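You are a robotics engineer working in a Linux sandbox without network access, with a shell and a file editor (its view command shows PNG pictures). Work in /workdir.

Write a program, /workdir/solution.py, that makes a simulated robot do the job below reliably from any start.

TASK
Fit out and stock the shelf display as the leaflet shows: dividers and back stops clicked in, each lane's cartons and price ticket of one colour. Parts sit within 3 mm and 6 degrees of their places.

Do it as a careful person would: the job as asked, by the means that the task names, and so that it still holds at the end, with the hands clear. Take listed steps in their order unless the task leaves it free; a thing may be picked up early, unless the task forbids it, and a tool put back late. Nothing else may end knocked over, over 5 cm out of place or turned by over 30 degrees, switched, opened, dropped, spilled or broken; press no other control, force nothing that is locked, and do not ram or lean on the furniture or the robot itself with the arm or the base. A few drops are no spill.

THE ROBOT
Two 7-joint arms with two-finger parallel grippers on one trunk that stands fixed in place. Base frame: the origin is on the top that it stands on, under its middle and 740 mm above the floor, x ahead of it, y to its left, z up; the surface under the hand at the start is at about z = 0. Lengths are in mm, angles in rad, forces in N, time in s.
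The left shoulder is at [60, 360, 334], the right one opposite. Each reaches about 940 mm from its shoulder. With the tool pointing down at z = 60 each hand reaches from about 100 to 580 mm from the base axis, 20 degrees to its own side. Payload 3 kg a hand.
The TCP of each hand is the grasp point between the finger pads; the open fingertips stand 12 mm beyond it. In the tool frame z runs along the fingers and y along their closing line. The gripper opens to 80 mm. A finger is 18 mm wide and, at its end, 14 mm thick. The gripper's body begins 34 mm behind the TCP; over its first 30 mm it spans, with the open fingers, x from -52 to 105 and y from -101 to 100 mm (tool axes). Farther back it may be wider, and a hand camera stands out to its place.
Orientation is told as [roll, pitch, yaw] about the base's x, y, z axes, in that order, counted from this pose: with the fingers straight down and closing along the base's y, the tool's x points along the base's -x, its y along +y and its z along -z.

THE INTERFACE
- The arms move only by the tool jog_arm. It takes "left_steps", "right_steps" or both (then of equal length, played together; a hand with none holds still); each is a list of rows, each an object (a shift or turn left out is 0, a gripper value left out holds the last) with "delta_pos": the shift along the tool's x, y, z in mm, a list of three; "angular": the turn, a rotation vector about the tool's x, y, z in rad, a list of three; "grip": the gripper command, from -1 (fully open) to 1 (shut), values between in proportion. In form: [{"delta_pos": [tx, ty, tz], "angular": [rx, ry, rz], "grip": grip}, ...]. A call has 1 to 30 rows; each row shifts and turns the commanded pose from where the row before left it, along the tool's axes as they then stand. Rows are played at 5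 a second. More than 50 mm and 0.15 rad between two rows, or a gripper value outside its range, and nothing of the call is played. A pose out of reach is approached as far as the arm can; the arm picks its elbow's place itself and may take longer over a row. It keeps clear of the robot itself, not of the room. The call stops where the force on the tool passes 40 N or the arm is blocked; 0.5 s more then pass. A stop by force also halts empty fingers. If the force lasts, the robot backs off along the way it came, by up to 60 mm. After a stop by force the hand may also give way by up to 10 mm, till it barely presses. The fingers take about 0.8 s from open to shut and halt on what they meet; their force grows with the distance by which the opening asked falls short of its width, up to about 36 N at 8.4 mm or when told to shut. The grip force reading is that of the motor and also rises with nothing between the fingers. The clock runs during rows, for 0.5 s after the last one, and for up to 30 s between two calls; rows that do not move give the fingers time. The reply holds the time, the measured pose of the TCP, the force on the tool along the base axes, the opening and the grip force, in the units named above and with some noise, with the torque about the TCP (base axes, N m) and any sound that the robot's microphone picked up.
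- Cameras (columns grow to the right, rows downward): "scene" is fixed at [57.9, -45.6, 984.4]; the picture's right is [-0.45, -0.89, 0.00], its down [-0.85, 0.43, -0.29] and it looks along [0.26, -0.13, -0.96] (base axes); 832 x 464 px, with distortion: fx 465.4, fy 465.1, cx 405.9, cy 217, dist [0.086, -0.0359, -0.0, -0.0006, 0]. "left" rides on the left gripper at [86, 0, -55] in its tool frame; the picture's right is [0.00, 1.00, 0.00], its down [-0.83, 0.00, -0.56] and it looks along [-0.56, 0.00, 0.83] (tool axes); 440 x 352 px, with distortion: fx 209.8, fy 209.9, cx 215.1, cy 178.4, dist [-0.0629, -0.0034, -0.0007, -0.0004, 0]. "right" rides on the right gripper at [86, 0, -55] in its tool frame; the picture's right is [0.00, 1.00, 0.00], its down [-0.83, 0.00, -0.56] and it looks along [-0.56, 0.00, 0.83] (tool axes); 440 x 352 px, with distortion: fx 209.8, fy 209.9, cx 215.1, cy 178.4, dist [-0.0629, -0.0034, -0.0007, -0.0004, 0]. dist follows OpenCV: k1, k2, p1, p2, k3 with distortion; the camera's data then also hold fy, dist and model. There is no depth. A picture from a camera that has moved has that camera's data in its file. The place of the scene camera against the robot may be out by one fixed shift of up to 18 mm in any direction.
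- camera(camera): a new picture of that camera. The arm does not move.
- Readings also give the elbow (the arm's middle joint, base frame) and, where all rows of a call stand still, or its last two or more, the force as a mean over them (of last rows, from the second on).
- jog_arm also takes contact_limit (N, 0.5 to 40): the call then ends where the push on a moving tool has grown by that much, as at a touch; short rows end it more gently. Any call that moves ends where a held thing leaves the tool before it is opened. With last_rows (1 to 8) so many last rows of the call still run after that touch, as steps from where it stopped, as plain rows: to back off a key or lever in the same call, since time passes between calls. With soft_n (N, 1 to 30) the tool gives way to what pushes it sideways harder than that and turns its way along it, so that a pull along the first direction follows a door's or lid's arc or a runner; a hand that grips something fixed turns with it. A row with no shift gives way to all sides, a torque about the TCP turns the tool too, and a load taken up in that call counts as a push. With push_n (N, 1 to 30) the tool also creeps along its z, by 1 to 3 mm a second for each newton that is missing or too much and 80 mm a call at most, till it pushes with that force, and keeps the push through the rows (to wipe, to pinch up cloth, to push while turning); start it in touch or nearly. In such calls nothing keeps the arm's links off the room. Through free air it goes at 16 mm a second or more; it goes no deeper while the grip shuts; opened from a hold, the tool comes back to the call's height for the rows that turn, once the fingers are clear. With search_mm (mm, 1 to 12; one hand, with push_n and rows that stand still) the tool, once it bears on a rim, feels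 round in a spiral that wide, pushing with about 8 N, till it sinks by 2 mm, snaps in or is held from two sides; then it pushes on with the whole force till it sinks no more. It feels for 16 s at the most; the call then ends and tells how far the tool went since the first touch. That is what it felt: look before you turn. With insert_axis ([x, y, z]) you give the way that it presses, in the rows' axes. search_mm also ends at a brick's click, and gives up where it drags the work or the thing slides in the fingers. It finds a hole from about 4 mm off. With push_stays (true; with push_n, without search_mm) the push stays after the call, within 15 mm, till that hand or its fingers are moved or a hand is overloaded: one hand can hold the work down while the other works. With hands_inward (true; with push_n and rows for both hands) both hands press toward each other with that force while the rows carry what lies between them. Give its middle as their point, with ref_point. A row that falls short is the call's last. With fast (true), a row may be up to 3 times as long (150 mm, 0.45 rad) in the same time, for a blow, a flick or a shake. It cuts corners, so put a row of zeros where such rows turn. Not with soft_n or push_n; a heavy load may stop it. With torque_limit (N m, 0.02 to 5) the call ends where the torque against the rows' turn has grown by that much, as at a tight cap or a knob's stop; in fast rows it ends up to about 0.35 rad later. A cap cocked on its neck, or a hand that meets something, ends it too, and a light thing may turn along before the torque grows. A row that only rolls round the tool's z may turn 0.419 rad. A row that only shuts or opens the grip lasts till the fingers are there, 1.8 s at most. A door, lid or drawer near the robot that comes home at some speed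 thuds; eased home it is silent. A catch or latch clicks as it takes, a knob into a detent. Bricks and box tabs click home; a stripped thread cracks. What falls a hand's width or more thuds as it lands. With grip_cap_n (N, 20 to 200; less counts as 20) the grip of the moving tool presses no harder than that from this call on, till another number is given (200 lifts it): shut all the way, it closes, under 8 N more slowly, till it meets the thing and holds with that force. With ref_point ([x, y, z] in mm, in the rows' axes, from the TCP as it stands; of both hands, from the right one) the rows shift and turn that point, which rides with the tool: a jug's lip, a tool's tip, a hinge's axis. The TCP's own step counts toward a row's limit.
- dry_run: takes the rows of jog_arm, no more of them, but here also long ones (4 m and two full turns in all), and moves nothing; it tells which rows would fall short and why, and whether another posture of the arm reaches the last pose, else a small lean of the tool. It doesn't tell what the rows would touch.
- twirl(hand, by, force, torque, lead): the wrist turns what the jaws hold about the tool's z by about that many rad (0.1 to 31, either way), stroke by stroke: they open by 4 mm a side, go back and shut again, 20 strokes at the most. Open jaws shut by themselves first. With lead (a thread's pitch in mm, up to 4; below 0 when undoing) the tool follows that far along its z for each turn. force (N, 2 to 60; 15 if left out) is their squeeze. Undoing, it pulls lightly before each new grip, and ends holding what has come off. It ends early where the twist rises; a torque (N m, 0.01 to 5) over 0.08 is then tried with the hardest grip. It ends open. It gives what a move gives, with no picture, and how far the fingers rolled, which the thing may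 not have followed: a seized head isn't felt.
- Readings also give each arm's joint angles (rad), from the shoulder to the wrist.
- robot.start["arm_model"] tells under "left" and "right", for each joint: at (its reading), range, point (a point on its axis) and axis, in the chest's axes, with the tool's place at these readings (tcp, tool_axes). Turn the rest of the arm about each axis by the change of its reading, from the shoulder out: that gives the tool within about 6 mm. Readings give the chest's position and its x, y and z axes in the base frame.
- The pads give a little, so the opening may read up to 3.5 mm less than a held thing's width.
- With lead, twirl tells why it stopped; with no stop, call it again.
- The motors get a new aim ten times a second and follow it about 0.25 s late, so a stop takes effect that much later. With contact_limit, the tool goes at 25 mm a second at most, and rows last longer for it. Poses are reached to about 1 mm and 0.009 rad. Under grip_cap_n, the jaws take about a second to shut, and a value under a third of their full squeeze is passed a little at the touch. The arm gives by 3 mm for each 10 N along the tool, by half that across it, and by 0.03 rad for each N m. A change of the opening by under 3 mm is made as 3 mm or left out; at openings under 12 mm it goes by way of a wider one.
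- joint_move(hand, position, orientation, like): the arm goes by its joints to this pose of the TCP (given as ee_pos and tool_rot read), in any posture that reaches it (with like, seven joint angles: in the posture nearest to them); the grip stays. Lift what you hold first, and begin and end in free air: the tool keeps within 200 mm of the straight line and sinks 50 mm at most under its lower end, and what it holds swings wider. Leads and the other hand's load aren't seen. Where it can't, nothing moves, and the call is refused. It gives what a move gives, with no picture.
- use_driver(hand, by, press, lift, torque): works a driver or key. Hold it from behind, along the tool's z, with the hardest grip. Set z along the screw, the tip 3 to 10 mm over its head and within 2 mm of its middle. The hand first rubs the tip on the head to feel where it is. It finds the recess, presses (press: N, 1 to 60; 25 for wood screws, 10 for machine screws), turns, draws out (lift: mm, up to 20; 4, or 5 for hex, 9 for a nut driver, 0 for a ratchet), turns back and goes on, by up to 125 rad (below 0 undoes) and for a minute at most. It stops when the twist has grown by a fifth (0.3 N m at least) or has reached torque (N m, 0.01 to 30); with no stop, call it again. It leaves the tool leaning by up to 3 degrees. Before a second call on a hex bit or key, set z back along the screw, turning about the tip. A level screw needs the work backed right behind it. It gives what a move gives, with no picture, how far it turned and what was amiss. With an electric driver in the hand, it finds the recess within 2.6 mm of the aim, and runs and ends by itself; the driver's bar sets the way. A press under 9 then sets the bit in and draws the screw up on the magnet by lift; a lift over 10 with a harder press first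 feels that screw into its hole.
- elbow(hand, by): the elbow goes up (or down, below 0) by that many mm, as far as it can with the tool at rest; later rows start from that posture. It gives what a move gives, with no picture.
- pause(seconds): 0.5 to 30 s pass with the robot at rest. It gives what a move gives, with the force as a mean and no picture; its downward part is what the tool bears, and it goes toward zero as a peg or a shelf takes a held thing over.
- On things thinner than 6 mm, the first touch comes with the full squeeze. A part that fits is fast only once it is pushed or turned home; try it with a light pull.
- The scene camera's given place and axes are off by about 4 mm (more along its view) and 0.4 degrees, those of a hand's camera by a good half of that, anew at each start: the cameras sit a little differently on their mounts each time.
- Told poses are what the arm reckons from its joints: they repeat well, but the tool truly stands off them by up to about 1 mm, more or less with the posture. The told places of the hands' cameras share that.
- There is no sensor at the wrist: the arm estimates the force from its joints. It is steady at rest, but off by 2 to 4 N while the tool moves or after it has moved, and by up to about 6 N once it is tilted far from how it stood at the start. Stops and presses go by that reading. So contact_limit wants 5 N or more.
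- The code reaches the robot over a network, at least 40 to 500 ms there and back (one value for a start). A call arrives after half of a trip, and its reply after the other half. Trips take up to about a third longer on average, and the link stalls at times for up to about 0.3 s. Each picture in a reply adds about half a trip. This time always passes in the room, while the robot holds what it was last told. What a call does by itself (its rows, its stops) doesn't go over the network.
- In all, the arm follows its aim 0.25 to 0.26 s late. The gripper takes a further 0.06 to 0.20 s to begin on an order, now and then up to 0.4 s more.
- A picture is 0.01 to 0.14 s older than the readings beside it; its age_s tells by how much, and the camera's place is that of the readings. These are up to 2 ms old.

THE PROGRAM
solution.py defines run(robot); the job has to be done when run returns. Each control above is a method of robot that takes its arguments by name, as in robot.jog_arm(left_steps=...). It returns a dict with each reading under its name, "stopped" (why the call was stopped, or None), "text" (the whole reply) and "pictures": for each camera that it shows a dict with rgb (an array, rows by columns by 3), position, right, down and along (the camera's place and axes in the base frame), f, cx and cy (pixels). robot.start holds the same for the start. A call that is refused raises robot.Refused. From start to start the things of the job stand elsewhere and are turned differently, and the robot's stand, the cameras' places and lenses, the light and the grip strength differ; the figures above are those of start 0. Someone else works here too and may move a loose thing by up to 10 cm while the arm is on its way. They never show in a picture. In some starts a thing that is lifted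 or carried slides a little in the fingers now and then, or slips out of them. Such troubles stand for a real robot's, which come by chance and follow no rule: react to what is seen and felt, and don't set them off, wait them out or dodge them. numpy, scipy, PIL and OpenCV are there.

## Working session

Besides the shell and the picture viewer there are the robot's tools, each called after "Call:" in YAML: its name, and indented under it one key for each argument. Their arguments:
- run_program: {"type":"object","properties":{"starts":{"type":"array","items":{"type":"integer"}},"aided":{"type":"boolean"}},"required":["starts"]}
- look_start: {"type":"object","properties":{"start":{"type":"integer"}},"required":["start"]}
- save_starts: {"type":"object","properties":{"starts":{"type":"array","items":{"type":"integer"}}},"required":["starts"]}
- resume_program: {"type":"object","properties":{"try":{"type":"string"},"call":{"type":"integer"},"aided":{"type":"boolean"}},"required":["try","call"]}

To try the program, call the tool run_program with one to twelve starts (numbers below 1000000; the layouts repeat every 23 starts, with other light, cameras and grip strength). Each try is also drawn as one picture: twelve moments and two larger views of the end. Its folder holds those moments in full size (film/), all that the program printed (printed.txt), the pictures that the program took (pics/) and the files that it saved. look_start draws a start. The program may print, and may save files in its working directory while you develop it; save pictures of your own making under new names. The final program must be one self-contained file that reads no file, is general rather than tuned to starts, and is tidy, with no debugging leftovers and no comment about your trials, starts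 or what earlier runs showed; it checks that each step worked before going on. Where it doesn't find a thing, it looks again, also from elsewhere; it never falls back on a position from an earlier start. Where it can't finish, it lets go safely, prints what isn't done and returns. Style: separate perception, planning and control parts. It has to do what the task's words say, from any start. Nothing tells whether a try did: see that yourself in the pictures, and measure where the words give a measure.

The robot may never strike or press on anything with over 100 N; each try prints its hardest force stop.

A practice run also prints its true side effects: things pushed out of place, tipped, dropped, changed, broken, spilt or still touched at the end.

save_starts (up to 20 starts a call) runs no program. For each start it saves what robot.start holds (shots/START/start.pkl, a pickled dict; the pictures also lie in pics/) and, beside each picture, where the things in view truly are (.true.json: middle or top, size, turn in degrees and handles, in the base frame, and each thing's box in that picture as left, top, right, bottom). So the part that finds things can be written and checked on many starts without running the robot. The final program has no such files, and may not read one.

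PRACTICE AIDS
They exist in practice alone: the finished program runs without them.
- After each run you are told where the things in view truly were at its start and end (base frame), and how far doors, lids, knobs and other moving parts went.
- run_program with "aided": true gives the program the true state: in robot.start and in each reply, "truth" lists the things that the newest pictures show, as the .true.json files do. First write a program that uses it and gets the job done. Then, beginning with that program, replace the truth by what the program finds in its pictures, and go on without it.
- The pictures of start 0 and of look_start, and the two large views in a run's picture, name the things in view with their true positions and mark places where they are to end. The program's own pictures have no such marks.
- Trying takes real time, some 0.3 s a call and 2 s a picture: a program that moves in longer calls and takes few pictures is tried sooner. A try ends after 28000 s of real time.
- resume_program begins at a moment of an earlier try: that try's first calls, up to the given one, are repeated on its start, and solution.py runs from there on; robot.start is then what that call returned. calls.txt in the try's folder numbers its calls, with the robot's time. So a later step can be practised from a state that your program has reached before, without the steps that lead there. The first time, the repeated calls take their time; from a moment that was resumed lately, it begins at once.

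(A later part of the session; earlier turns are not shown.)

```bash
cd /workdir; W=190 dev/tx.sh 44 70 755 913 | grep -v "  base\|rack\|tray" | cut -c1-190
```

```text
 755 1436.3 held [-1.2 0 -0.7 -0 -0.9 -0.] [0.76, 0.28, 0.28, 0.81] 
 755 1436.3 base [0.2 -1.1 -0.6 0 0 0.] m0.64 n1011
 757 1443.1 held [-0.3 0.1 0.2 -0 -0.2 -0.] [0.8, 0.32, 0.32, 0.8] 
 757 1443.1 base [0 0 0 0 0 0.] m0.42 n33
 762 1449.5 ins [-0.4 -0 8.7] [-0.8 0.1 1.] 
 763 1451.6 ins [0.3 -0.8 0.2] [-0.8 -0.6 1.3] row 8 (left hand): touch 
 767 1455.3 review blue ticket* [418.2 -66.4] [0 0 0 0 0 0.] m0.00 n0 t0.0 v1 
 769 1459.8 CARRY green ticket [195.3 -353.4 8 -101.5 0.] -> [286.2 -62.8 7 -1.6 0.] seat cost 3.6
 take left c1.1 w48 o62.0 tip[0 0 16.] lean30 n2 h140 q[0.8 1.1 0.8 1 -0.2 1.5 -1.9]
 leave left c1.1 w48 o62.0 tip[0 0 16.] lean30 n2 h140 q[1.2 -0.1 -0.1 2.6 1.2 0.2 -1.6]
 774 1465.3 locate5 green ticket [195.3 -353.4] [0.9 -0.5 0 0 0 0.2] m0.86 n132 t1.0 v1 
 774 1465.3 locate5 green ticket [195.3 -353.4] [0.9 -0.5 0 0 0 0.2] m0.86 n132 t1.0 v1 
 776 1471.7 locate3 green ticket [194.7 -354.1] [0.2 0.2 0 0 0 0.6] m0.84 n133 t0.9 v1 
 776 1471.7 locate3 green ticket [194.7 -354.1] [0.2 0 0 0 0 0.1] m0.84 n266 t1.0 v2 
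 780 1477.3 shut 47.5 17.4 [-1.7 -0.4 -0.8] 
 788 1491.3 held [3 0.2 3.5 -0 5.7 -0.] [0.85, 0.86, 0.21, 0.86] 
 788 1491.3 base [-0.2 0.7 0.1 0 0 0.] m0.79 n630
 788 1491.3 SETBACK the green ticket needs another way down
 788 1491.3 RELEAVE [286.4 -63.5 7 -1.5 0.] left c1.4 w48 o62.0 tip[-0 -2 21.] lean36 n2 h140 q[1.2 -0.1 -0 2.6 1.5 0.3 -1.9]
 791 1495.3 held [-0 0 0.1 0 -0.1 -0.] [0.89, 0.26, 0.26, 0.89] 
 791 1495.3 base [0 0.2 -0 0 0 -0.] m0.77 n554
 794 1505.0 held [0 0 0.1 -0 -0 -0.] [0.78, 0.4, 0.35, 0.78] 
 794 1505.0 base [-0.1 0.1 0.2 0 0 -0.] m0.61 n243
 797 1508.3 ins [0.7 -0.9 7.9] [-1.9 0.5 0.9] 
 798 1509.9 ins [0.6 -0.6 4.] [-1.5 0.4 1.3] row 5 (left hand): touch 
 799 1516.6 ins [-0.3 -2.9 3.4] [-1.2 0.7 0.1] {'push_n': 8, 'search_mm': 3} row 10 (left hand): it sank and bears again, or is held from two sides; the commanded pose is now the measured on
 800 1517.6 ins [-0.5 -1.5 3.8] [-2 -2.3 0.6] 
 801 1520.2 ins [-0.1 -1.2 3.4] [-3.9 0.6 11.1] {'push_n': 10} 
 802 1520.9 ins [-0 -0.6 3.5] [-3 -1.9 10.6] 
 802 1520.9 SETBACK the green ticket did not go home
 804 1526.1 RELEAVE [286.5 -63.8 7 -1.6 0.] left c1.4 w48 o62.0 tip[-0 -2 21.] lean36 n2 h140 q[1.2 -0.1 -0 2.6 1.5 0.3 -1.8]
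 806 1526.9 held [2 -0 2.9 0 -0.1 -0.] [0.88, 0.87, 0.22, 0.87] 
 806 1526.9 base [0.3 -0.3 -0.2 0 0 -0.] m0.78 n586
 806 1526.9 SETBACK the green ticket needs another way down
 806 1526.9 RELEAVE [286.2 -63.5 7 -1.6 0.] left c1.1 w48 o62.0 tip[-0 -2 25.] lean36 n2 h140 q[1.1 -0.1 -0 2.6 1.4 0.3 -1.8]
 808 1529.4 held [-0 -0 0 -0 0 0.] [0.89, 0.24, 0.22, 0.89] 
 808 1529.4 base [-0 0.1 -0 0 0 0.] m0.75 n568
 809 1535.2 jog [286.2 -58.9 113.7] [-3 0 1.7] row 20 (left hand): the held thing left the tool; the commanded pose is now the measured one 
 809 1535.2 SETBACK the left hand was stopped on its way down
 809 1535.2 SETBACK the green ticket slipped out of the fingers
 811 1538.7 LOOK AGAIN [286 -64 141.] ['green ticket']
 823 1560.3 UPDATE 3 [286 -64 141.]
 823 1560.3 base [0 -0.2 -0.1 0 0 -0.2] m0.57 n2984
 823 1560.3 review back stop* [414.7 -189.1] [-0.1 -1.7 0 0 0 -0.8] m0.31 n138 t0.9 v3 
 823 1560.3 review back stop* [282.8 -185.] [-0.3 0.9 0 0 0 -0.7] m0.37 n186 t0.5 v3 
 823 1560.3 review green carton* [285 -111.6] [0.4 0.2 0 0 0 0.1] m0.48 n360 t1.0 v3 
 823 1560.3 CHANGED green ticket [286.5 -63.1 7 178.2 0.] 
 823 1560.3 CARRY orange ticket [165.3 -500.4 8 -101.5 0.] -> [352.5 -65.1 7 -1.8 0.] seat cost 8.3
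 take right c4.8 w48 o62.0 tip[0 4 22.] lean14 n3 h140 q[-0.9 -0.4 0.3 2.8 2.7 -0.4 -3.1]
 leave right c1.4 w48 o51.2 tip[0 4 22.] lean14 n2 h140 q[0.6 -0.1 0.2 2.5 -0.2 0.9 -0.6]
 830 1593.9 locate5 orange ticket [165.3 -500.4] [0 0 0 0 0 0.] m0.00 n0 t0.0 v1 
 830 1593.9 locate5 orange ticket [165.3 -500.4] [0 0 0 0 0 0.] m0.00 n0 t0.0 v1 
 833 1602.8 locate3 orange ticket [165.3 -500.4] [1.7 -0.9 0 0 0 -0.] m0.72 n132 t1.0 v1 
 833 1602.8 locate3 orange ticket [165.3 -500.4] [1.7 -0.9 0 0 0 -0.] m0.72 n132 t1.0 v2 
 837 1608.0 shut 47.5 16.9 [-0.3 1.5 -0.4] 
 845 1622.2 held [-0.2 0.2 -0.3 -0.1 -0.1 0.] [0.77, 0.32, 0.41, 0.77] 
 845 1622.2 base [-0.1 -0.1 -0.4 0 0 0.1] m0.56 n1134
 848 1630.7 held [-0.1 0.1 0.1 -0 8.6 -0.] [0.63, 0.81, 0.23, 0.66] 
 848 1630.7 base [0 0 0 0 0 0.] m0.52 n26
 851 1634.1 ins [-0 -0 8.3] [-2.4 2 -2.7] 
 852 1635.1 ins [0.2 -0 7.4] [-2.2 1.7 -2.8] row 2 (right hand): touch 
 853 1640.1 ins [-3.2 1 0.1] [-4.1 -1.1 7.] {'push_n': 8, 'search_mm': 3} row 10 (right hand): it sank and bears again, or is held from two sides; the commanded pose is now the measured one 
 854 1641.1 ins [-1.1 0.6 0.5] [-2 2.6 -2.1] 
 858 1644.5 review orange ticket* [352.5 -65.] [0 0 0 0 0 0.] m0.00 n0 t0.0 v1 
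 860 1649.5 LOOK AGAIN [350 -153 0.] []
 868 1666.4 UPDATE 3 [350 -153 0.]
 868 1666.4 base [0.1 0.3 -0.2 0 0 -0.1] m0.58 n3801
 868 1666.4 review back stop* [414.8 -189.2] [-0 -0.4 0 0 0 1.7] m0.37 n267 t1.0 v3 
 868 1666.4 review back stop* [282.8 -185.2] [-0.1 -0.4 0 0 0 -0.1] m0.45 n270 t0.9 v3 
 868 1666.4 review orange carton* [351 -113.8] [-0.8 -1.4 0 0 0 -0.1] m0.59 n359 t0.7 v3 
 868 1666.4 review orange ticket* [352.5 -65.3] [0 2.5 0 0 0 -0.2] m0.38 n106 t0.4 v3 
 868 1666.4 CARRY header [445.2 100.9 8 -93.4 0.] -> [347.2 -239.2 7 178.3 0.] seat cost 0.8
 take left c0.4 w4 o18.0 tip[0 0 106.] lean0 n2 h140 q[0.7 -0.2 -0.1 2.4 -0 0.9 -1.]
 leave left c0.3 w4 o18.0 tip[0 0 106.] lean0 n2 h140 q[0.7 0.4 0.5 1.6 -0.2 1.1 -1.9]
 874 1683.5 locate5 header [445.2 100.9] [0.1 -0.9 0 0 0 0.2] m0.92 n82 t1.0 v1 
 874 1683.5 locate5 header [445.2 100.9] [0.1 -0.9 0 0 0 0.2] m0.92 n82 t1.0 v1 
 876 1689.8 locate3 header [444.2 100.8] [-0.2 0.3 0 0 0 0.1] m0.90 n79 t1.0 v1 
 876 1689.8 locate3 header [444.2 100.8] [-0 0.3 0 0 0 0.1] m0.87 n161 t1.0 v2 
 881 1695.4 shut 4.0 44.9 [-1.1 0.5 0.6] 
 888 1705.8 held [0 0.1 0 0 -0.1 0.] [0.81, 0.62, 0.51, 0.83] 
 888 1705.8 base [0.5 -0.8 -0.3 0 0 0.2] m0.53 n1107
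 890 1713.2 held [-0 0 -0.1 0 0 -0.] [0.79, 0.69, 0.5, 0.82] 
 890 1713.2 base [-0.1 -0.1 -0.4 0 0 -0.] m0.49 n1061
 893 1716.5 ins [-0.6 -0.5 22.] [-1.9 -0.6 0.5] 
 894 1720.2 ins [-0.6 0.4 0.2] [-0.9 -0.8 1.3] row 15 (left hand): touch 
 898 1723.5 review header* [347.2 -238.3] [0 0.7 0 0 0 0.] m0.75 n79 t0.9 v1 
 900 1728.2 LOOK AGAIN [350 -152 0.] []
 911 1750.0 UPDATE 3 [350 -152 0.]
 911 1750.0 base [-0.5 1 0 0 0 -0.2] m0.57 n3140
 911 1750.0 review back stop* [414.9 -189.3] [0.1 0.1 0 0 0 1.2] m0.46 n265 t0.8 v3 
 911 1750.0 review back stop* [283 -185.3] [-0 -0.3 0 0 0 -1.4] m0.45 n270 t0.9 v3 
 911 1750.0 review orange carton* [351.1 -113.8] [-0.8 -1.5 0 0 0 0.1] m0.60 n359 t0.6 v3 
 911 1750.0 review orange ticket* [352.6 -65.4] [-0 2.5 0 0 0 0.7] m0.38 n106 t-0.1 v3 
```

```bash
cd /workdir; cat src/i_arms.py; grep -n "SIDES" src/*.py; cat > /tmp/a.py <<'E'
exec(open('dev/load.py').read())
R=Run((44,70))
cs=R.calls(845,913); print(cs)
ims=[draw(R.view(c),sc=1,text=c) for c in [845,848,858]+R.calls(860,868)+R.calls(900,911)]
save(ims,3)
E
python3 /tmp/a.py
```

```text
# =============================================================================
# CONTROL: moving through free space and looking round
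# =============================================================================

SURVEY_HEIGHT = 410.0
LONGEST_HOP = 520.0
SIDES = QUARTER + np.array([0.75, -0.75, np.pi])  # headings in a thing's frame: twice at its front, once at its back


class NoWay(Setback):
    pass


class Arms:
    """Moves one arm at a time round what is known of the workplace."""

    def __init__(self, rig, place):
        self.rig, self.place = rig, place
        self.hold = self.felt_at = None
        self.rng = np.random.default_rng(0)

    def load(self):
        """The boxes of the part that a hand holds."""
        return self.hold.boxes().at(self.rig.tool(self.hold.hand)) if self.hold else Boxes()

    def is_gripping(self, hand, grasp):
        return max(grasp.width - 4.0, 1.0) < self.rig.opening(hand) < grasp.span + 2.5

    def take_hold(self, hold):
        self.hold, self.felt_at = hold, self.rig.tool(hold.hand) @ hold.pose

    def check_hold(self):
        """Notes where the held part has got to, or that it has slipped out."""
        hold = self.hold
        if hold and not self.is_gripping(hold.hand, hold.grasp):
            self.drop_hold("slipped out of the fingers")
        if hold:
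            self.take_hold(hold)

    def drop_hold(self, why):
        """The held part counts as lost, halfway along its way since it was last felt."""
        hold, self.hold = self.hold, None
        hold.part.pose = between(self.felt_at, self.rig.tool(hold.hand) @ hold.pose, 0.5)
        self.place.lose(hold.part)
        raise Setback(f"the {hold.part.name} {why}", hold.part.middle())

    def look(self, hand):
        """A picture in which a held part is blanked out."""
        return self.rig.look(hand).without(self.load().grown(1.0))

    def space(self, hand, height=TALLEST_PART, other=None):
        """The room for an arm that is to stay above a height."""
        obstacles, load = self.place.room(height) + self.place.things(fine=False), None
        if self.hold and self.hold.hand == hand:
            load = spheres_round(self.hold.boxes())
        elif other is None:
            obstacles += self.load()
        return Space(hand, obstacles, self.rig.joints(other_hand(hand)) if other is None else other, load)

    def go(self, hand, joints):
        """Goes to a posture, keeping above the parts as far as the way's two ends allow."""
        space, ends = self.space(hand), np.array([self.rig.joints(hand), joints])
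        lowest = (sphere_places(hand, ends, space.load)[..., 2] - space.radius)[:, space.link >= 2].min()
        space = self.space(hand, np.clip(lowest - 15, 0, TALLEST_PART))
        way = space.way(*ends, self.rng, margin=25.0) or space.way(*ends, self.rng, margin=11.0)
        if way is None:
            raise NoWay(f"the {hand} arm finds no free way")
        for goal in way:
            start = self.rig.joints(hand)
            count = int(np.ceil(np.linalg.norm((goal - start) * JOINT_SWEEP) / LONGEST_HOP))
            for k in range(count):
                self._hop(hand, start + (goal - start) * (k + 1) / count)
                self.check_hold()

    def _hop(self, hand, joints, halvings=2):
        """One move by the joints; if that is refused, shorter ones, and in the end rows of the tool."""
        start = self.rig.joints(hand)
        if self.rig.hop(hand, joints):
            return
        if halvings:
            self._hop(hand, (start + joints) / 2, halvings - 1)
            self._hop(hand, joints, halvings - 1)
            return
        self.rig.jog(hand, *[tool_pose(hand, q) for q in np.linspace(start, joints, 5)[1:]], step=15)
        if np.linalg.norm((self.rig.joints(hand) - joints) * JOINT_SWEEP) > 150:
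            raise NoWay(f"the {hand} arm does not reach a posture")

    def rise(self, hand, height):
        """Draws the hand straight up, as far as that is within easy reach."""
        tool, joints = self.rig.aim[hand], self.rig.joints(hand)
        for _ in range(int(np.ceil((height - tool[2, 3]) / 20))):
            joints, reached = follow(hand, joints, shifted(tool, 20 * Z))
            if not reached or limit_margin(joints) < 0.03:
                break
            tool = shifted(tool, 20 * Z)
        if tool is not self.rig.aim[hand]:
            self.rig.jog(hand, tool, step=20)

    def park(self, hand):
        if np.abs(self.rig.joints(hand) - PARKED).max() > 0.15:
            self.rise(hand, TALLEST_PART + 50)
            self.go(hand, PARKED)

    def look_from(self, hands, cameras):
        """A picture from the first of the camera poses that one of the hands can take, or None."""
        spaces = [self.space(hand, other=PARKED) for hand in hands]
        for camera, space in itertools.product(cameras, spaces):
            hand = space.hand
            joints, cost = space.viewing_postures(camera, self.rig.mount[hand])
            if len(joints):
                with contextlib.suppress(NoWay):
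                    self.park(other_hand(hand))
                    self.rise(hand, TALLEST_PART + 50)
                    effort = np.linalg.norm((joints - self.rig.joints(hand)) * JOINT_SWEEP, axis=1) / 1000
                    self.go(hand, joints[np.argmin(cost + effort)])
                    if self.rig.opening(hand) < 60 and not (self.hold and self.hold.hand == hand):
                        self.rig.set_fingers(hand, FULL_OPENING)
                    return self.look(hand)
        return None

    def look_round(self, point, distance, headings):
        """Pictures of a spot on the bench from several sides."""
        hands, point = nearest_hands(point[1]), np.array([*point[:2], 30.0])
        views = [self.look_from(hands, cameras_round(point, distance, heading)) for heading in headings]
        return [view for view in views if view]

    def sweep(self, columns):
        """Pictures of the bench from high up: along each column from the near side and from the far side."""
        views = []
        for hand in HANDS:
            mine = [y for y in columns if nearest_hands(y)[0] == hand]
            for x, y, heading in [(250, y, 0.0) for y in mine] + [(540, y, np.pi) for y in mine[::-1]]:
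                cameras = [camera_pose((x + shift, y, SURVEY_HEIGHT), heading + turn, 0.35)
                           for shift in (0, 50, -50) for turn in (0, 0.4, -0.4)]
                views.append(self.look_from([hand], cameras))
        return [view for view in views if view]


def nearest_hands(y):
    return HANDS if y > -60 else HANDS[::-1]
src/i_arms.py:9:SIDES = QUARTER + np.array([0.75, -0.75, np.pi])  # headings in a thing's frame: twice at its front, once at its back
src/k_handler.py:103:            self.watch.update(self.arms.look_round(where[:3, 3], 290, yaw_of(where) + SIDES), where[:3, 3])
src/l_job.py:118:        views = self.arms.look_round(point, 290, yaw_of(self.place.base) + turn + SIDES)
[845, 848, 858, 863, 866, 868, 874, 876, 888, 890, 898, 906, 909, 911]
```

View /tmp/v.png

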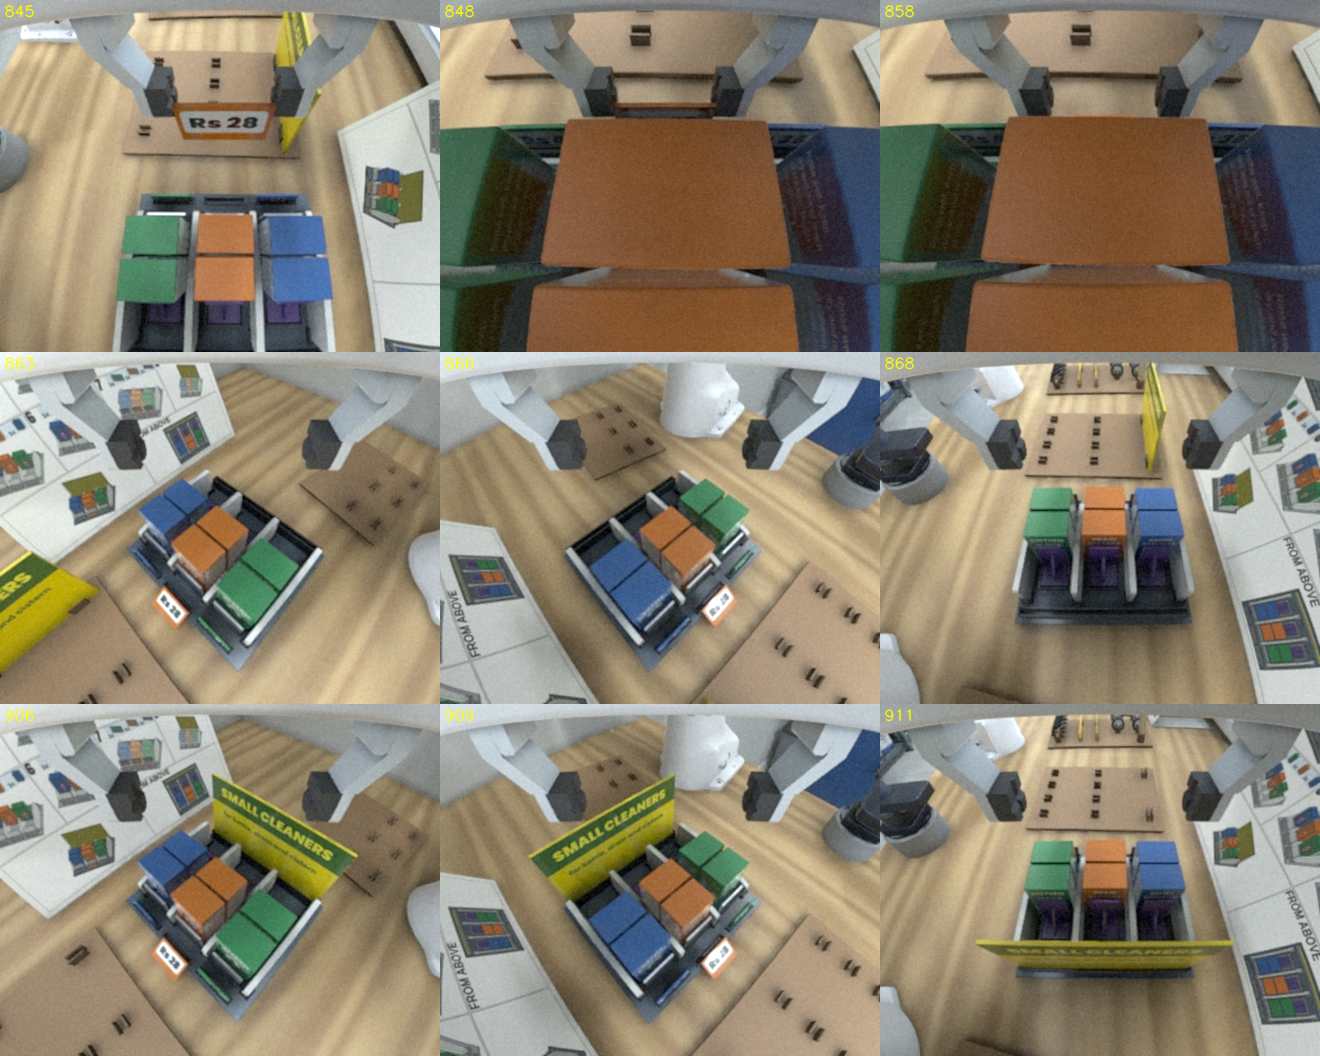

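```bash
cd /workdir; grep -n "def cameras_round" -B12 -A16 src/f_motion.py; sed -n 1,336p src/c_edges.py | sed -n '150,336p'
```

```text
144-def posture_cost(hand, joints):
145-    """Low for an upright elbow, far from joint limits and from stretched or singular postures."""
146-    agility = np.linalg.svd(jacobian(hand, link_frames(hand, joints)), compute_uv=False)[:, -1]
147-    return (0.25 * joints[:, 2] ** 2 + 0.12 * joints[:, 4] ** 2 + 0.1 * joints[:, 0] ** 2
148-            + 3 * np.exp(-limit_margin(joints) / 0.12) + 4 * np.exp(-agility / 0.07))
149-
150-
151-def camera_pose(eye, heading, tilt):
152-    """A camera that looks down, tilted toward a heading, with the fingers on that side."""
153-    return pose(eye, rot_z(heading) @ rot_y(-tilt) @ np.array([[0.0, 1, 0], [1, 0, 0], [0, 0, -1]]))
154-
155-
156:def cameras_round(point, distance, heading):
157-    """Camera poses that show a point clear of the fingers, those that face it along the heading first."""
158-    for stretch, swing in ((1, 0), (1.15, 0.8), (1.15, -0.8), (1.45, 0)):
159-        for turn, tilt in itertools.product((0, 0.35, -0.35, 0.7, -0.7), (0.55, 0.35, 0.8)):
160-            back = rot_z(heading + turn) @ rot_y(-tilt + 0.1) @ Z
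161-            yield camera_pose(point + stretch * distance * back, heading + turn + swing, tilt)
    def without(self, boxes):
        """The same view with these boxes blanked out."""
        blanked = copy.copy(self)
        blanked.depth = self.depth.copy()
        for outline in boxes.corners():
            if ((outline - self.eye) @ self.camera[:3, 2]).min() > 5:
                self.paint(blanked.depth, outline, 0.0)
        return blanked

    def shows(self, points, others=None, border=3):
        """Which points lie in the picture, hidden neither by the robot nor by the other boxes."""
        pixels = self.pixels(points)
        seen = ((pixels > border) & (pixels < np.array(self.rgb.shape[1::-1]) - 1 - border)).all(-1)
        seen &= (points - self.eye) @ self.camera[:3, 2] > 15
        column, row = np.round(pixels[seen]).astype(int).T
        seen[seen] = np.linalg.norm(points[seen] - self.eye, axis=-1) < self.depth[row, column]
        if others is not None:
            seen[seen] = ~others.blocks(self.eye, points[seen])
        return seen

    def share(self, colour):
        """For each pixel how well it fits a colour, once the picture is balanced on the bench's wood."""
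        if self._tints is None:
            log = np.log(self.smooth + 6)
            tint, light = log[..., ::2] - log[..., 1:2], self.smooth[..., 1]
            some, wood = tint[::3, ::3], WOOD
            for _ in range(3):
                near = np.linalg.norm(some - wood, axis=-1) < 0.15
                wood = (some[near].sum(0) + 300 * WOOD) / (near.sum() + 300)
            tint = tint + (WOOD - wood).astype(np.float32)
            self._tints = tint[..., 0], tint[..., 1], light / np.median(np.append(light[::3, ::3][near], 90))
        if colour not in self._shares:
            self._shares[colour] = COLOURS[colour](*self._tints).astype(np.float32)
        return self._shares[colour]

    def votes(self, colour):
        """For each pixel: 1 for the colour and for print within it, -1 for the bench, little for the rest."""
        if colour not in self._votes:
            share, wood = cv2.morphologyEx(self.share(colour), cv2.MORPH_CLOSE, np.ones((5, 5))), self.share("wood")
            outlines, _ = cv2.findContours((share > 0.5).astype(np.uint8), cv2.RETR_EXTERNAL, cv2.CHAIN_APPROX_SIMPLE)
            share = np.maximum(share, cv2.drawContours(np.zeros_like(share), outlines, -1, 1.0, -1) * (1 - wood))
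            self._votes[colour] = share - (1 - share) * (0.25 + 0.75 * wood)
        return self._votes[colour] * np.isinf(self.depth)

    def share_at(self, colour, points):
        return sampled(self.share(colour), self.pixels(points))


def free_sight(eye, rays, middles, radii):
    """How far rays of unit length get before they pass through one of the spheres."""
    along = (rays * (middles - eye)).sum(-1)
    return np.where((along > 0) & (((middles - eye) ** 2).sum(-1) - along ** 2 < radii ** 2), along, np.inf).min(-1)


def sampled(image, pixels, how=cv2.INTER_LINEAR):
    grid = np.asarray(pixels, np.float32).reshape(-1, pixels.shape[-2], 2)
    found = cv2.remap(image, grid[..., 0], grid[..., 1], how, borderMode=cv2.BORDER_REPLICATE)
    return found.reshape(pixels.shape[:-1] + image.shape[2:])


class Traces:
    """How strongly a picture shows an edge across each visible point of a model, at each offset in pixels."""

    def __init__(self, view, edges, others=None, reach=6.0):
        to_eye = unit(view.eye - edges.point)
        facing = np.stack([(edges.first * to_eye).sum(1), (edges.second * to_eye).sum(1)], 1)
        is_printed = (edges.first * edges.second).sum(1) < -0.99
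        outline = (facing.max(1) > np.where(is_printed, 0.3, 0.03)) & (facing.min(1) < 0)
        upward = np.stack([edges.first[:, 2], edges.second[:, 2]], 1)
        crease = edges.crease & (facing.min(1) >= 0) & (upward.max(1) > 0.45)
        self.index = np.nonzero(outline | crease)[0]
        self.index = self.index[view.shows(edges.point[self.index], others)]
        edges, crease = edges[self.index], crease[self.index]
        first_shown = np.where(crease, upward[self.index].argmax(1), facing[self.index].argmax(1))[:, None] == 0
        self.view, self.point = view, edges.point
        self.offsets = np.arange(-reach, reach + 1e-6, PROFILE_STEP)
        self.pixel = view.pixels(edges.point)
        along = unit(view.pixels(edges.point + 0.3 * edges.along) - self.pixel)
        self.across = along[:, ::-1] * [1, -1]
        if not len(edges):
            self.strength = self.slope = np.zeros((0, len(self.offsets)))
            return
        shown = np.where(first_shown, edges.first, edges.second)
        other = np.where(first_shown, edges.second, edges.first)
        inward = unit(shown * (shown * other).sum(1, keepdims=True) - other)
        side = ((view.pixels(edges.point + 0.3 * inward) - self.pixel) * self.across).sum(1)
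        self.across *= np.where(side > 0, -1.0, 1.0)[:, None]

        wide = np.arange(-reach - 1.5, reach + 1.5 + 1e-6, PROFILE_STEP)
        line = self.pixel[:, None] + wide[None, :, None] * self.across[:, None]
        profile = sum(sampled(view.smooth, line + k * along[:, None], cv2.INTER_CUBIC) for k in (-1.2, 0, 1.2)) / 3
        self.slope = np.linalg.norm(profile[:, 4:-2] - profile[:, 2:-4], axis=-1)
        contrast = self.slope / (np.linalg.norm(profile[:, 3:-3], axis=-1) + 40)
        log = np.log(np.maximum(profile, 0) + 12)
        agrees = ((log[:, :-6] - log[:, 6:]) * edges.cue[:, None, :3]).sum(-1)
        same_hue = crease & (np.abs(edges.cue[:, :3].sum(1)) < 0.1)
        gate = np.clip(agrees / 0.14, np.maximum(0.5 * same_hue, edges.cue[:, 3])[:, None], 1)
        self.strength = gate * contrast ** 2 / (contrast ** 2 + 0.05 ** 2)

    def __len__(self):
        return len(self.index)

    def nearest(self, spread):
        """Offset and strength of the best edge near each point."""
        slope, rows = self.slope, np.arange(len(self))
        peak = np.zeros(slope.shape, bool)
        peak[:, 1:-1] = (slope[:, 1:-1] >= slope[:, :-2]) & (slope[:, 1:-1] > slope[:, 2:])
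        merit = peak * self.strength * np.sqrt(slope) * np.exp(-0.5 * (self.offsets / spread) ** 2)
        k = np.clip(merit.argmax(1), 1, slope.shape[1] - 2)
        low, middle, high = slope[rows, k - 1], slope[rows, k], slope[rows, k + 1]
        nudge = np.clip(0.5 * (low - high) / np.minimum(low - 2 * middle + high, -1e-6), -0.5, 0.5)
        return self.offsets[k] + nudge * PROFILE_STEP, self.strength[rows, k] * peak[rows, k]

    def merit(self, offsets):
        """The summed strength for each row of offsets."""
        blurred = cv2.GaussianBlur(self.strength, (7, 1), 1.5) if len(self) else self.strength
        column = np.clip(np.round((offsets - self.offsets[0]) / PROFILE_STEP).astype(int) + 1, 0, len(self.offsets) + 1)
        return np.pad(blurred, ((0, 0), (1, 1)))[np.arange(len(self)), column].sum(-1)

    def matched(self, tolerance=1.0):
        offset, strength = self.nearest(tolerance)
        return strength * np.exp(-0.5 * (offset / tolerance) ** 2)

    def sensitivity(self, pivot):
        """Pixels across the edge for each mm of shift and each rad of turn about the pivot: shape (points, 6)."""
        shift = np.stack([((self.view.pixels(self.point + 0.1 * axis) - self.pixel) * self.across).sum(1) / 0.1
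                          for axis in np.eye(3)], 1)
        return np.hstack([shift, np.cross(self.point - pivot, shift)])


def robust_weights(offset, strength, spread):
    return strength / (1 + (offset / (0.6 * spread)) ** 2) ** 2


def moved(where, change, pivot=None):
    """The pose after a shift and a turn (six numbers, base axes) about a pivot."""
    pivot = where[:3, 3] if pivot is None else pivot
    return pose(pivot + change[:3]) @ pose(turn=rot_of(change[3:])) @ pose(-pivot) @ where


FLAT_MOVES = np.eye(6)[[0, 1, 5]]
LEVEL_MOVES = np.eye(6)[[0, 1, 5, 2]]
ALL_MOVES = np.eye(6)[[0, 1, 5, 2, 3, 4]]


@dataclass
class Fit:
    """A fitted pose, the share of the model's edges that the pictures bear out, and how many were in view."""
    pose: np.ndarray
    match: float
    seen: int

    def beats(self, other, lead):
        """Whether it matches better by this lead, and not merely by hiding edges."""
        return self.seen >= ENOUGH_EDGES and self.match * min(self.seen / max(other.seen, 1), 1) >= other.match + lead


def fit(edges, body, guess, views, doubt, moves=FLAT_MOVES, others=Boxes(), pivot=None):
    """Moves a model till its edges lie on the pictures'; `doubt` is how far the guess may be off along each move."""
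    doubt, amount = np.array(doubt, float), np.zeros(len(moves))
    pivot = apply(guess, edges.point.mean(0)) if pivot is None else pivot
    views = [view for view in views if view.shows(apply(guess, edges.point[::7])).any()]

    def traced(reach):
        where = moved(guess, amount @ moves, pivot)
        placed, blocking = edges.at(where), others + body.at(where)
        for view in views:
            traces = Traces(view, placed, blocking, reach(view))
            yield traces, traces.sensitivity(pivot + (amount @ moves)[:3]) @ moves.T

    if not views:
        return Fit(guess, 0.0, 0)
    found = list(traced(lambda view: np.ceil(3 + 1.5 * doubt[0] * view.focal[0] / np.linalg.norm(pivot - view.eye))))
    slopes = np.vstack([slope for _, slope in found] + [np.zeros(len(moves))])
    steps = np.clip(np.ceil(doubt * np.percentile(np.abs(slopes), 80, axis=0) / 1.5), 1, 9).astype(int)
    trials = grid_of(*[np.linspace(-1, 1, 2 * n + 1) if k < 3 else [0.0] for k, n in enumerate(steps)])
    merit = sum(traces.merit((trials * doubt) @ slope.T) for traces, slope in found)
    amount = trials[(merit * (1 - 0.06 * (trials ** 2).sum(1))).argmax()] * doubt
    for spread in (2.5, 1.8, 1.2, 1.0):
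        square, pull = np.diag(4 / doubt ** 2), -4 * amount / doubt ** 2
        for traces, slope in traced(lambda view: 5):
            offset, strength = traces.nearest(spread)
            weight = robust_weights(offset, strength, spread)
            square, pull = square + slope.T @ (slope * weight[:, None]), pull + slope.T @ (weight * offset)
        amount += np.linalg.solve(square, pull)
    matched = np.concatenate([traces.matched() for traces, _ in traced(lambda view: 3)])
    return Fit(moved(guess, amount @ moves, pivot), matched.sum() / max(len(matched), 10), len(matched))
```

```bash
cd /workdir; cat src/e_workplace.py; ls runs | awk -F_ '{print $1}' | sort | uniq -c | tail -16 | tr '\n' ' '; du -sh runs
```

```text
# =============================================================================
# PERCEPTION: what is known of the workplace
# =============================================================================

BENCH_FRONT, BENCH_MIDDLE = -85.0, (350.0, -300.0, 0.0)
TALLEST = 270.0  # nothing on the bench stands higher than this
TALLEST_PART = 140.0
TALLEST_LOOSE = 90.0


@dataclass(eq=False)
class Part:
    kind: Kind
    colour: str
    pose: np.ndarray
    seat: Seat = None
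    mishaps: Counter = field(default_factory=Counter)  # for each hand and grasp
    moves: int = 0

    @property
    def edges(self):
        return self.kind.edges[self.colour]

    @property
    def name(self):
        return self.kind.name if len(self.kind.colours) == 1 else f"{self.colour} {self.kind.name}"

    def boxes(self):
        return self.kind.boxes.at(self.pose)

    def middle(self):
        return apply(self.pose, self.kind.middle)

    def is_loose(self):
        """Whether it is neither in its seat nor in a clip."""
        return not self.seat and (self.kind in (CARTON, STOP) or not is_upright(self.pose))


class Workplace:
    """The bench and the things on it, as the pictures have shown them."""

    def __init__(self):
        self.ahead = self.right = 0.0
        self.leaflet = self.lanes = None
        self.boards, self.homes = {}, {}  # their poses now, and before the robot slid them
        self.parts, self.lost = [], []
        self.out_of_reach = []  # hands, and the spots that they have failed to get to

    @property
    def base(self):
        return self.boards[BASE]

    def left(self):
        """Where the kit ends to the left; other people's things may stand beyond."""
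        return max(board.plate.at(where).corners()[..., 1].max() for board, where in self.boards.items()) + 25

    def room(self, height=0.0):
        """Walls, leaflet and the bench, filled to a height; what is not known is taken to be full."""
        known = not self.missing()
        left = self.left() if known else -2500
        boxes = Boxes.spanning((BENCH_FRONT, 1500, -2500, 2500, -100, height if known else TALLEST_PART),
                               (self.ahead, 1500, -2500, 2500, 0, 2000), (-1000, 1500, -2500, self.right, 0, 2000),
                               (170, 400, left, 2500, 0, 75), (400, 1500, left, 2500, 0, TALLEST))
        return boxes + LEAFLET_BOXES.at(self.leaflet) if known else boxes

    def things(self, without=(), fine=True):
        """The boards and the parts."""
        boards = [(BASE_BULK if board is BASE and not fine else board.boxes).at(where)
                  for board, where in self.boards.items() if board not in without]
        return Boxes.joined(boards + [part.boxes() for part in self.parts if part not in without])

    def candidates(self, seat):
        return [part for part in self.parts
                if part.kind is seat.kind and part.colour == seat.colour(self.lanes) and not part.seat]

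    def open_seats(self, seats):
        return [seat for seat in seats if all(part.seat is not seat for part in self.parts)]

    def board_under(self, point):
        return next((board for board, where in self.boards.items()
                     if board.plate.at(where).distance((point[0], point[1], 1.0))[0] <= 0), None)

    def riders(self, board):
        return [part for part in self.parts if self.board_under(part.middle()) is board]

    def fixtures(self, board):
        """The parts that sit fast on a board: clicked into the base, or upright in a holder's clips."""
        if board is BASE:
            return [part for part in self.parts if part.seat and part.kind.clicks]
        return [part for part in self.riders(board) if part.kind not in (STOP, CARTON) and is_upright(part.pose)]

    def model(self, board):
        """The edges and boxes of a board with its fixtures."""
        fixed = [(part, inverse(self.boards[board]) @ part.pose) for part in self.fixtures(board)]
        return (Edges.joined([BASE_EDGES] * (board is BASE) + [part.edges.at(where) for part, where in fixed]),
                Boxes.joined([board.boxes] + [part.kind.boxes.at(where) for part, where in fixed]))

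    def move(self, board, where):
        """Notes a new pose of a board, and of the parts that ride on it."""
        where = flat_pose(*where[:2, 3], yaw_of(where))
        for part in self.riders(board):
            part.pose = where @ inverse(self.boards[board]) @ part.pose
        self.boards[board] = where

    def lose(self, part):
        part.seat = None
        self.parts = [other for other in self.parts if other is not part]
        self.lost.append(part)

    def note(self, part, where, seat=None):
        part.pose, part.seat = where, seat
        self.parts = [other for other in self.parts if other is not part] + [part]
        self.lost = [other for other in self.lost if other is not part]

    def without(self, parts):
        other = copy.copy(self)
        other.parts = [part for part in self.parts if part not in parts]
        return other

    def after_move(self, board, where):
        other = copy.copy(self)
        other.parts, other.boards = [copy.copy(part) for part in self.parts], dict(self.boards)
        other.move(board, where)
        return other

    def floor_at(self, point):
        """The height of what a thing would lie on there, or None beyond the kit's part of the bench."""
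        if not (BENCH_FRONT < point[0] < self.ahead and self.right < point[1] < 640):
            return None
        board = self.board_under(point)
        return board.height if board else 0.0

    def holder_height(self, point):
        """The same for a thing that stands on a holder, wherever that may be."""
        return None if self.floor_at(point) is None else BOARD

    def settled(self, kind, where):
        """The nearest pose in which a part rests squarely on what is under it."""
        rest, middle = kind.rest_of(where), apply(where, kind.middle)
        square = flat_pose(0, 0, yaw_of(where @ inverse(rest)), self.floor_at(middle) or 0.0) @ rest
        return shifted(square, (middle - apply(square, kind.middle)) * (1, 1, 0))

    def is_open_ground(self, points):
        """For each point, whether a part of the kit could be at that spot."""
        x, y = points[..., 0], points[..., 1]
        return ((BENCH_FRONT < x) & (x < self.ahead) & (self.right < y) & (y < self.left() + 100)
                & (LEAFLET_BOXES.at(self.leaflet).distance(points * (1, 1, 0) + 30 * Z).min(-1) > 5))

    def solid(self, without=()):
        """The bench, the leaflet, the boards' plates and the parts."""
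        plates = Boxes.joined(board.plate.at(where) for board, where in self.boards.items())
        return self.room()[:1] + LEAFLET_BOXES.at(self.leaflet) + plates + self.things([*without, *self.boards])

    def could_rest(self, part, where):
        """Whether a part at this pose would neither be sunk in something nor float."""
        boxes, solid = part.kind.boxes.at(where), self.solid([part])
        return boxes.gap(solid) > -4.5 and boxes.at(pose(-6.5 * Z)).gap(solid + self.things([part])) < -2

    def sockets(self, kind):
        """The poses of the empty seats and clips for a kind of part."""
        poses = ([self.base @ seat.pose for seat in SEATS if seat.kind is kind]
                 + [where @ stand for board, where in self.boards.items() for other, stand in board.stands if other is kind])
        return [where for where in poses
                if all(misplacement(kind, where, part.pose)[0] > 15 for part in self.parts if part.kind is kind)]

    def note_walls(self, views):
        """The walls stand where the bench is seen to end, and beyond wherever the arms have been."""
        arms = np.vstack([sphere_places(hand, views[0].joints[hand]) for hand in HANDS])
        radius = np.tile(SPHERES[:, 3], 2)
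        ahead, right = bench_ends(views)
        self.ahead, self.right = max(ahead, (arms[:, 0] + radius).max()), min(right, (arms[:, 1] - radius).min())

    def read_survey(self, views):
        """Finds the kit as it was laid out; loose parts that are not found count as lost."""
        self.leaflet, self.lanes = find_leaflet(views)
        headers = find_loose(views, HEADER, "yellow", HEADER.rests[:1], self.holder_height, Boxes())[:2]
        racks = [where @ like @ inverse(RACK.stands[-1][1]) for _, where in headers for like in HEADER.likenesses]
        stops = find_loose(views, STOP, "purple", STOP.rests[:1], self.holder_height, Boxes())[:3]
        trays = [where @ inverse(stand) for _, where in stops for stand in TRAY_STOPS]
        poses = {BASE: find_base(views), RACK: find_holder(holder_model(RACK), racks, views),
                 TRAY: find_holder(holder_model(TRAY), trays, views)}
        self.boards = {board: where for board, where in poses.items() if where is not None}
        self.homes = dict(self.boards)
        self.parts = [Part(kind, kind.colours[0], where @ stand)
                      for board, where in self.boards.items() for kind, stand in board.stands]
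        tickets = [part for part in self.parts if part.kind is TICKET]
        for ticket, colour in zip(tickets, ticket_colours(views, [part.pose for part in tickets], self.things(tickets))):
            ticket.colour = colour
        self.lost = []
        for kind, colour, count in [(STOP, "purple", 3)] + [(CARTON, colour, 2) for colour in LANE_COLOURS]:
            found = find_loose(views, kind, colour, kind.rests, self.floor_at, self.things())
            found = [Part(kind, colour, where) for score, where in found[:count] if score > 0.12]
            self.parts += found
            self.lost += [Part(kind, colour, pose(BENCH_MIDDLE)) for _ in range(count - len(found))]

    def missing(self):
        """What has not been found and cannot be done without."""
        return ["leaflet"] * (self.leaflet is None) + [board.name for board in (BASE, RACK, TRAY) if board not in self.boards]

    def marks(self):
        """Things that stand flat and sharp enough to calibrate the cameras on."""
        return ([(BASE_EDGES[::2] if board is BASE else holder_model(board)[0], where) for board, where in self.boards.items()]
                + [(part.edges, part.pose) for part in self.parts if part.kind is CARTON and part.pose[2, 2] > 0.999])
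      1 029       1 030      12 031      10 032       1 033       1 034       1 035       1 036       1 037      10 038      10 039       6 040       6 041      10 042      10 043      10 044 6.9G	runs
```

```bash
cd /workdir; cat > dev/seated.py <<'E'
exec(open('/workdir/dev/load.py').read())
import re
from multiprocessing import Pool
def one(d):
    run=(int(d.split('/')[-1][:3]),int(d.split('start')[-1])); out=[]
    try: R=Run(run)
    except Exception as e: return out
    a=None
    for l in R.trace:
        m=re.match(r'\s*(\d+).*LOOK AGAIN \[(.*?)\]',l)
        if m: a=int(m[1]); pt=[float(x) for x in m[2].split()]
        m=re.match(r'\s*(\d+).*UPDATE',l)
        if m and a and pt[2]==0:
            b=int(m[1]); V=[R.view(c) for c in R.calls(a+1,b)]; a=None
            if not V: continue
            W=R.place(b); w=Watch(W); w.locate_board(BASE,V,8.0)
            for p in W.parts:
                if p.seat and not p.kind.clicks:
                    f=w.locate(p,V,1.5); T=[t for v in V for t in (v.truth or []) if TN[p.kind.name] in t['name']]
                    t=min(T,key=lambda t:np.linalg.norm(p.middle()-t['centre']),default=None)
                    out.append((run,b,p.name,p.kind.name,f.match,f.seen,f.tint,None if t is None else (np.linalg.norm(p.middle()-t['centre']),t.get('tilt')),sum(bool(q.seat) for q in W.parts)))
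    return out
if __name__=='__main__':
    D_=[d for d in sorted(glob.glob('/workdir/runs/0*')) if int(d.split('/')[-1][:3])>=38]
    with Pool(2) as p: rows=sum(p.map(one,D_,1),[])
    pickle.dump(rows,open('/tmp/seated.pkl','wb'))
E
time OMP_NUM_THREADS=1 OPENBLAS_NUM_THREADS=1 python3 dev/seated.py; cat > /tmp/b.py <<'E'
import pickle,numpy as np
rows=pickle.load(open('/tmp/seated.pkl','rb'))
for k in ('fence','carton','ticket','header'):
  for stage in ((0,10),(11,99)) if k=='fence' else ((0,99),):
    R=[r for r in rows if r[3]==k and stage[0]<=r[8]<=stage[1]]
    print(k,stage,len(R),'match',np.percentile([r[4] for r in R],[1,5,25,50]).round(2),'seen',np.percentile([r[5] for r in R],[1,5,25,50]),'tint',np.percentile([r[6] for r in R],[1,5,25,50]).round(2))
    for r in sorted(R,key=lambda r:r[4])[:7]: print('   ',r[0],r[1],r[2],round(r[4],2),r[5],round(r[6],2),r[7] and np.round(r[7],1))
E
python3 /tmp/b.py
```

```text
fence (0, 10) 149 match [0.56 0.63 0.69 0.74] seen [227. 234. 260. 262.] tint [0. 0. 0. 0.]
    (44, 63) 500 fence 0.51 260 0.0 None
    (43, 55) 428 fence 0.56 267 0.0 [ 6. 15.]
    (44, 63) 500 fence 0.56 266 0.0 None
    (43, 53) 533 fence 0.6 268 0.0 [0.4 0. ]
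    (39, 28) 411 fence 0.61 259 0.0 [1. 0.]
    (44, 67) 506 fence 0.61 261 0.0 None
    (44, 67) 506 fence 0.62 267 0.0 None
fence (11, 99) 642 match [0.61 0.65 0.7  0.75] seen [ 80. 113. 184. 185.] tint [0. 0. 0. 0.]
    (44, 63) 613 fence 0.47 256 0.0 None
    (44, 63) 613 fence 0.55 254 0.0 None
    (44, 67) 743 fence 0.6 192 0.0 None
    (43, 53) 1058 fence 0.6 185 0.0 [0.6 0. ]
    (44, 63) 726 fence 0.6 185 0.0 None
    (43, 53) 793 fence 0.6 185 0.0 [0.5 0. ]
    (39, 28) 532 fence 0.61 256 0.0 [0.8 0. ]
carton (0, 99) 1135 match [0.47 0.5  0.55 0.58] seen [279.34 282.   305.5  350.  ] tint [0.57 0.65 0.79 0.92]
    (39, 28) 816 green carton 0.43 376 0.89 [0.6 0. ]
    (38, 40) 736 green carton 0.44 359 0.9 [0.6 0. ]
    (38, 36) 626 orange carton 0.44 292 0.74 [3.4 0. ]
    (44, 67) 855 green carton 0.44 378 0.9 None
    (38, 40) 736 green carton 0.44 351 0.93 [0.8 0. ]
    (44, 64) 836 green carton 0.45 375 0.93 None
    (39, 28) 652 green carton 0.45 376 0.88 [0.3 0. ]
ticket (0, 99) 327 match [0.38 0.47 0.6  0.66] seen [106. 106. 106. 121.] tint [0.09 0.43 1.   1.  ]
    (38, 26) 815 orange ticket 0.37 228 0.48 [0.9 0. ]
    (38, 29) 932 orange ticket 0.37 213 1.0 [0.7 0. ]
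    (44, 70) 868 orange ticket 0.38 106 0.37 None
    (44, 70) 911 orange ticket 0.38 106 -0.05 None
    (38, 26) 938 orange ticket 0.38 227 0.47 [0.9 0. ]
    (38, 40) 781 orange ticket 0.4 218 0.51 [1.1 0. ]
    (38, 24) 951 blue ticket 0.42 209 1.0 [1.3 0. ]
header (0, 99) 65 match [0.28 0.34 0.43 0.66] seen [322.32 347.4  368.   376.  ] tint [0.68 0.75 0.79 0.82]
    (39, 41) 887 header 0.25 415 0.79 [16.  6.]
    (39, 28) 816 header 0.3 363 0.76 [1.8 3. ]
    (38, 24) 934 header 0.3 347 0.75 [2.8 3. ]
    (38, 26) 815 header 0.34 337 0.67 [2.5 3. ]
    (38, 34) 943 header 0.35 373 0.78 [2.2 3. ]
    (39, 33) 749 header 0.37 416 0.79 [1.9 2. ]
    (38, 26) 938 header 0.38 298 0.7 [2.5 3. ]
real	9m1.016s
user	17m28.896s
sys	0m2.722s
```

```bash
cd /workdir; grep -n "ENOUGH_EDGES =" src/*.py; cat > /tmp/a.py <<'E'
exec(open('dev/load.py').read())
def caught(kind,side):
    a=np.arcsin(kind.rim/kind.size[0])
    return pose((side*(2+kind.size[2]*a/3),0,kind.rim/2),rot_y(-side*a))
for run,a,b in [((44,63),492,500),((43,55),415,428),((43,53),520,533),((39,28),398,411),((44,67),495,506),((39,41),875,887),((38,24),925,934)]:
    R=Run(run); V=[R.view(c) for c in R.calls(a,b)[-3:]]; W=R.place(b); w=Watch(W); w.locate_board(BASE,V,8.0)
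    for p in W.parts:
        if p.seat and p.kind is (HEADER if b>800 else FENCE):
            n=w.locate(p,V,1.5); F=[w.locate(p,V,4.0,True,caught(p.kind,s)) for s in(-1,1)]
            print(run,p.name,round(n.match,2),n.seen,*[(round(f.match,2),f.seen,D(inverse(p.pose)@f.pose).round(1)) for f in F])
E
time python3 /tmp/a.py | sed 's/np.float64//g; s/array//g'
```

```text
src/c_edges.py:14:ENOUGH_EDGES = 30
(44, 63) fence 0.71 260 ((0.81), 200, ([ 1.1,  3.5,  0.2,  4.8, -0.5,  0.2])) ((0.8), 199, ([ 1.9,  3.7,  0.2,  5.1, -1.6,  0.2]))
(44, 63) fence 0.51 260 ((0.68), 267, ([-7.8,  3.1,  4.6,  4.2, 14.3,  0.1])) ((0.56), 248, ([  6.6,   3.3,   3.4,   4.6, -11.5,  -1.4]))
(44, 63) fence 0.56 266 ((0.69), 235, ([-7. ,  3.5,  4.5,  4.6, 13.3, -0.2])) ((0.52), 207, ([  5.9,   3.8,   4.3,   5. , -12.3,  -1.2]))
(43, 55) fence 0.78 261 ((0.81), 248, ([-1.1,  3.9,  0.5,  4.6,  2.5, -1.1])) ((0.81), 244, ([ 1.1,  4. ,  0.7,  4.8, -1.3, -0.9]))
(43, 55) fence 0.75 260 ((0.83), 202, ([-0.2,  3.7,  0.9,  5.7, -0.7,  0.4])) ((0.65), 256, ([  6.9,   1.7,   3.6,   3. , -11.2,  -0.5]))
(43, 55) fence 0.56 267 ((0.77), 218, ([-6.7,  3.7,  6.1,  4.7, 13.7,  0.6])) ((0.55), 213, ([  5.8,   3.9,   4.9,   5.1, -12.4,  -2.1]))
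(43, 53) fence 0.65 261 ((0.7), 189, ([-3.4, -3.3, -0.4, -5. ,  5. , -0.4])) ((0.61), 202, ([  8.3,  -2.7,   1.9,  -4.4, -12.2,  -0. ]))
(43, 53) fence 0.66 262 ((0.65), 188, ([-6.2, -2.5,  2.4, -4.5, 10.2, -1.3])) ((0.75), 194, ([ 1.2, -2.8, -0.6, -4.5, -1.7, -0.6]))
(43, 53) fence 0.6 268 ((0.74), 215, ([-2.4, -3.4, -0.4, -4.5,  4.9,  0.3])) ((0.65), 228, ([  8. ,  -3. ,   1.2,  -4.1, -12.3,   0.9]))
(39, 28) fence 0.61 259 ((0.69), 208, ([-3. , -3.6,  0.1, -4.4,  4.1, -0. ])) ((0.65), 198, ([ 5.6, -4. ,  1.3, -5.3, -8.6, -0.5]))
(39, 28) fence 0.63 262 ((0.63), 194, ([-6.3, -2.8,  3.2, -5.1, 10. , -1.2])) ((0.73), 198, ([ 1.1, -3. , -0.3, -5. , -1.6, -0.6]))
(39, 28) fence 0.65 266 ((0.75), 219, ([-0.5, -1.9, -0.8, -4. ,  0.7,  0.4])) ((0.62), 258, ([  7.5,  -1.4,   3.4,  -3.5, -12.6,   0.4]))
(44, 67) fence 0.64 262 ((0.59), 201, ([-7.3,  2.8,  2.8,  4.4, 12.1,  0. ])) ((0.71), 185, ([ 2.2,  3.1, -1.1,  4.4, -3.2, -0.3]))
(44, 67) fence 0.61 261 ((0.59), 202, ([-6.1, -3. ,  3. , -4.7, 10.6,  0.1])) ((0.69), 192, ([ 1.9, -3.2, -0.6, -4.6, -2.1,  0.2]))
(44, 67) fence 0.62 267 ((0.7), 200, ([-2.1,  2.2, -1.3,  4.2,  3.6, -0.1])) ((0.73), 214, ([ 3.9,  2.1,  0. ,  3.9, -6.3,  0. ]))
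(39, 41) header 0.25 415 ((0.36), 429, ([ 0.9, -0.2,  8.8,  0.1,  3.4, -2.5])) ((0.46), 414, ([ 5.8, -1.3,  9.2, -0.5, -6.5,  0.2]))
(38, 24) header 0.3 347 ((0.47), 381, ([-0.1,  2.6,  6.3,  0.4,  0.7,  0.1])) ((0.49), 387, ([-0.6, -0.2,  5.8, -0.9, -0.4, -0. ]))
real	0m38.363s
user	0m38.484s
sys	0m0.453s
```

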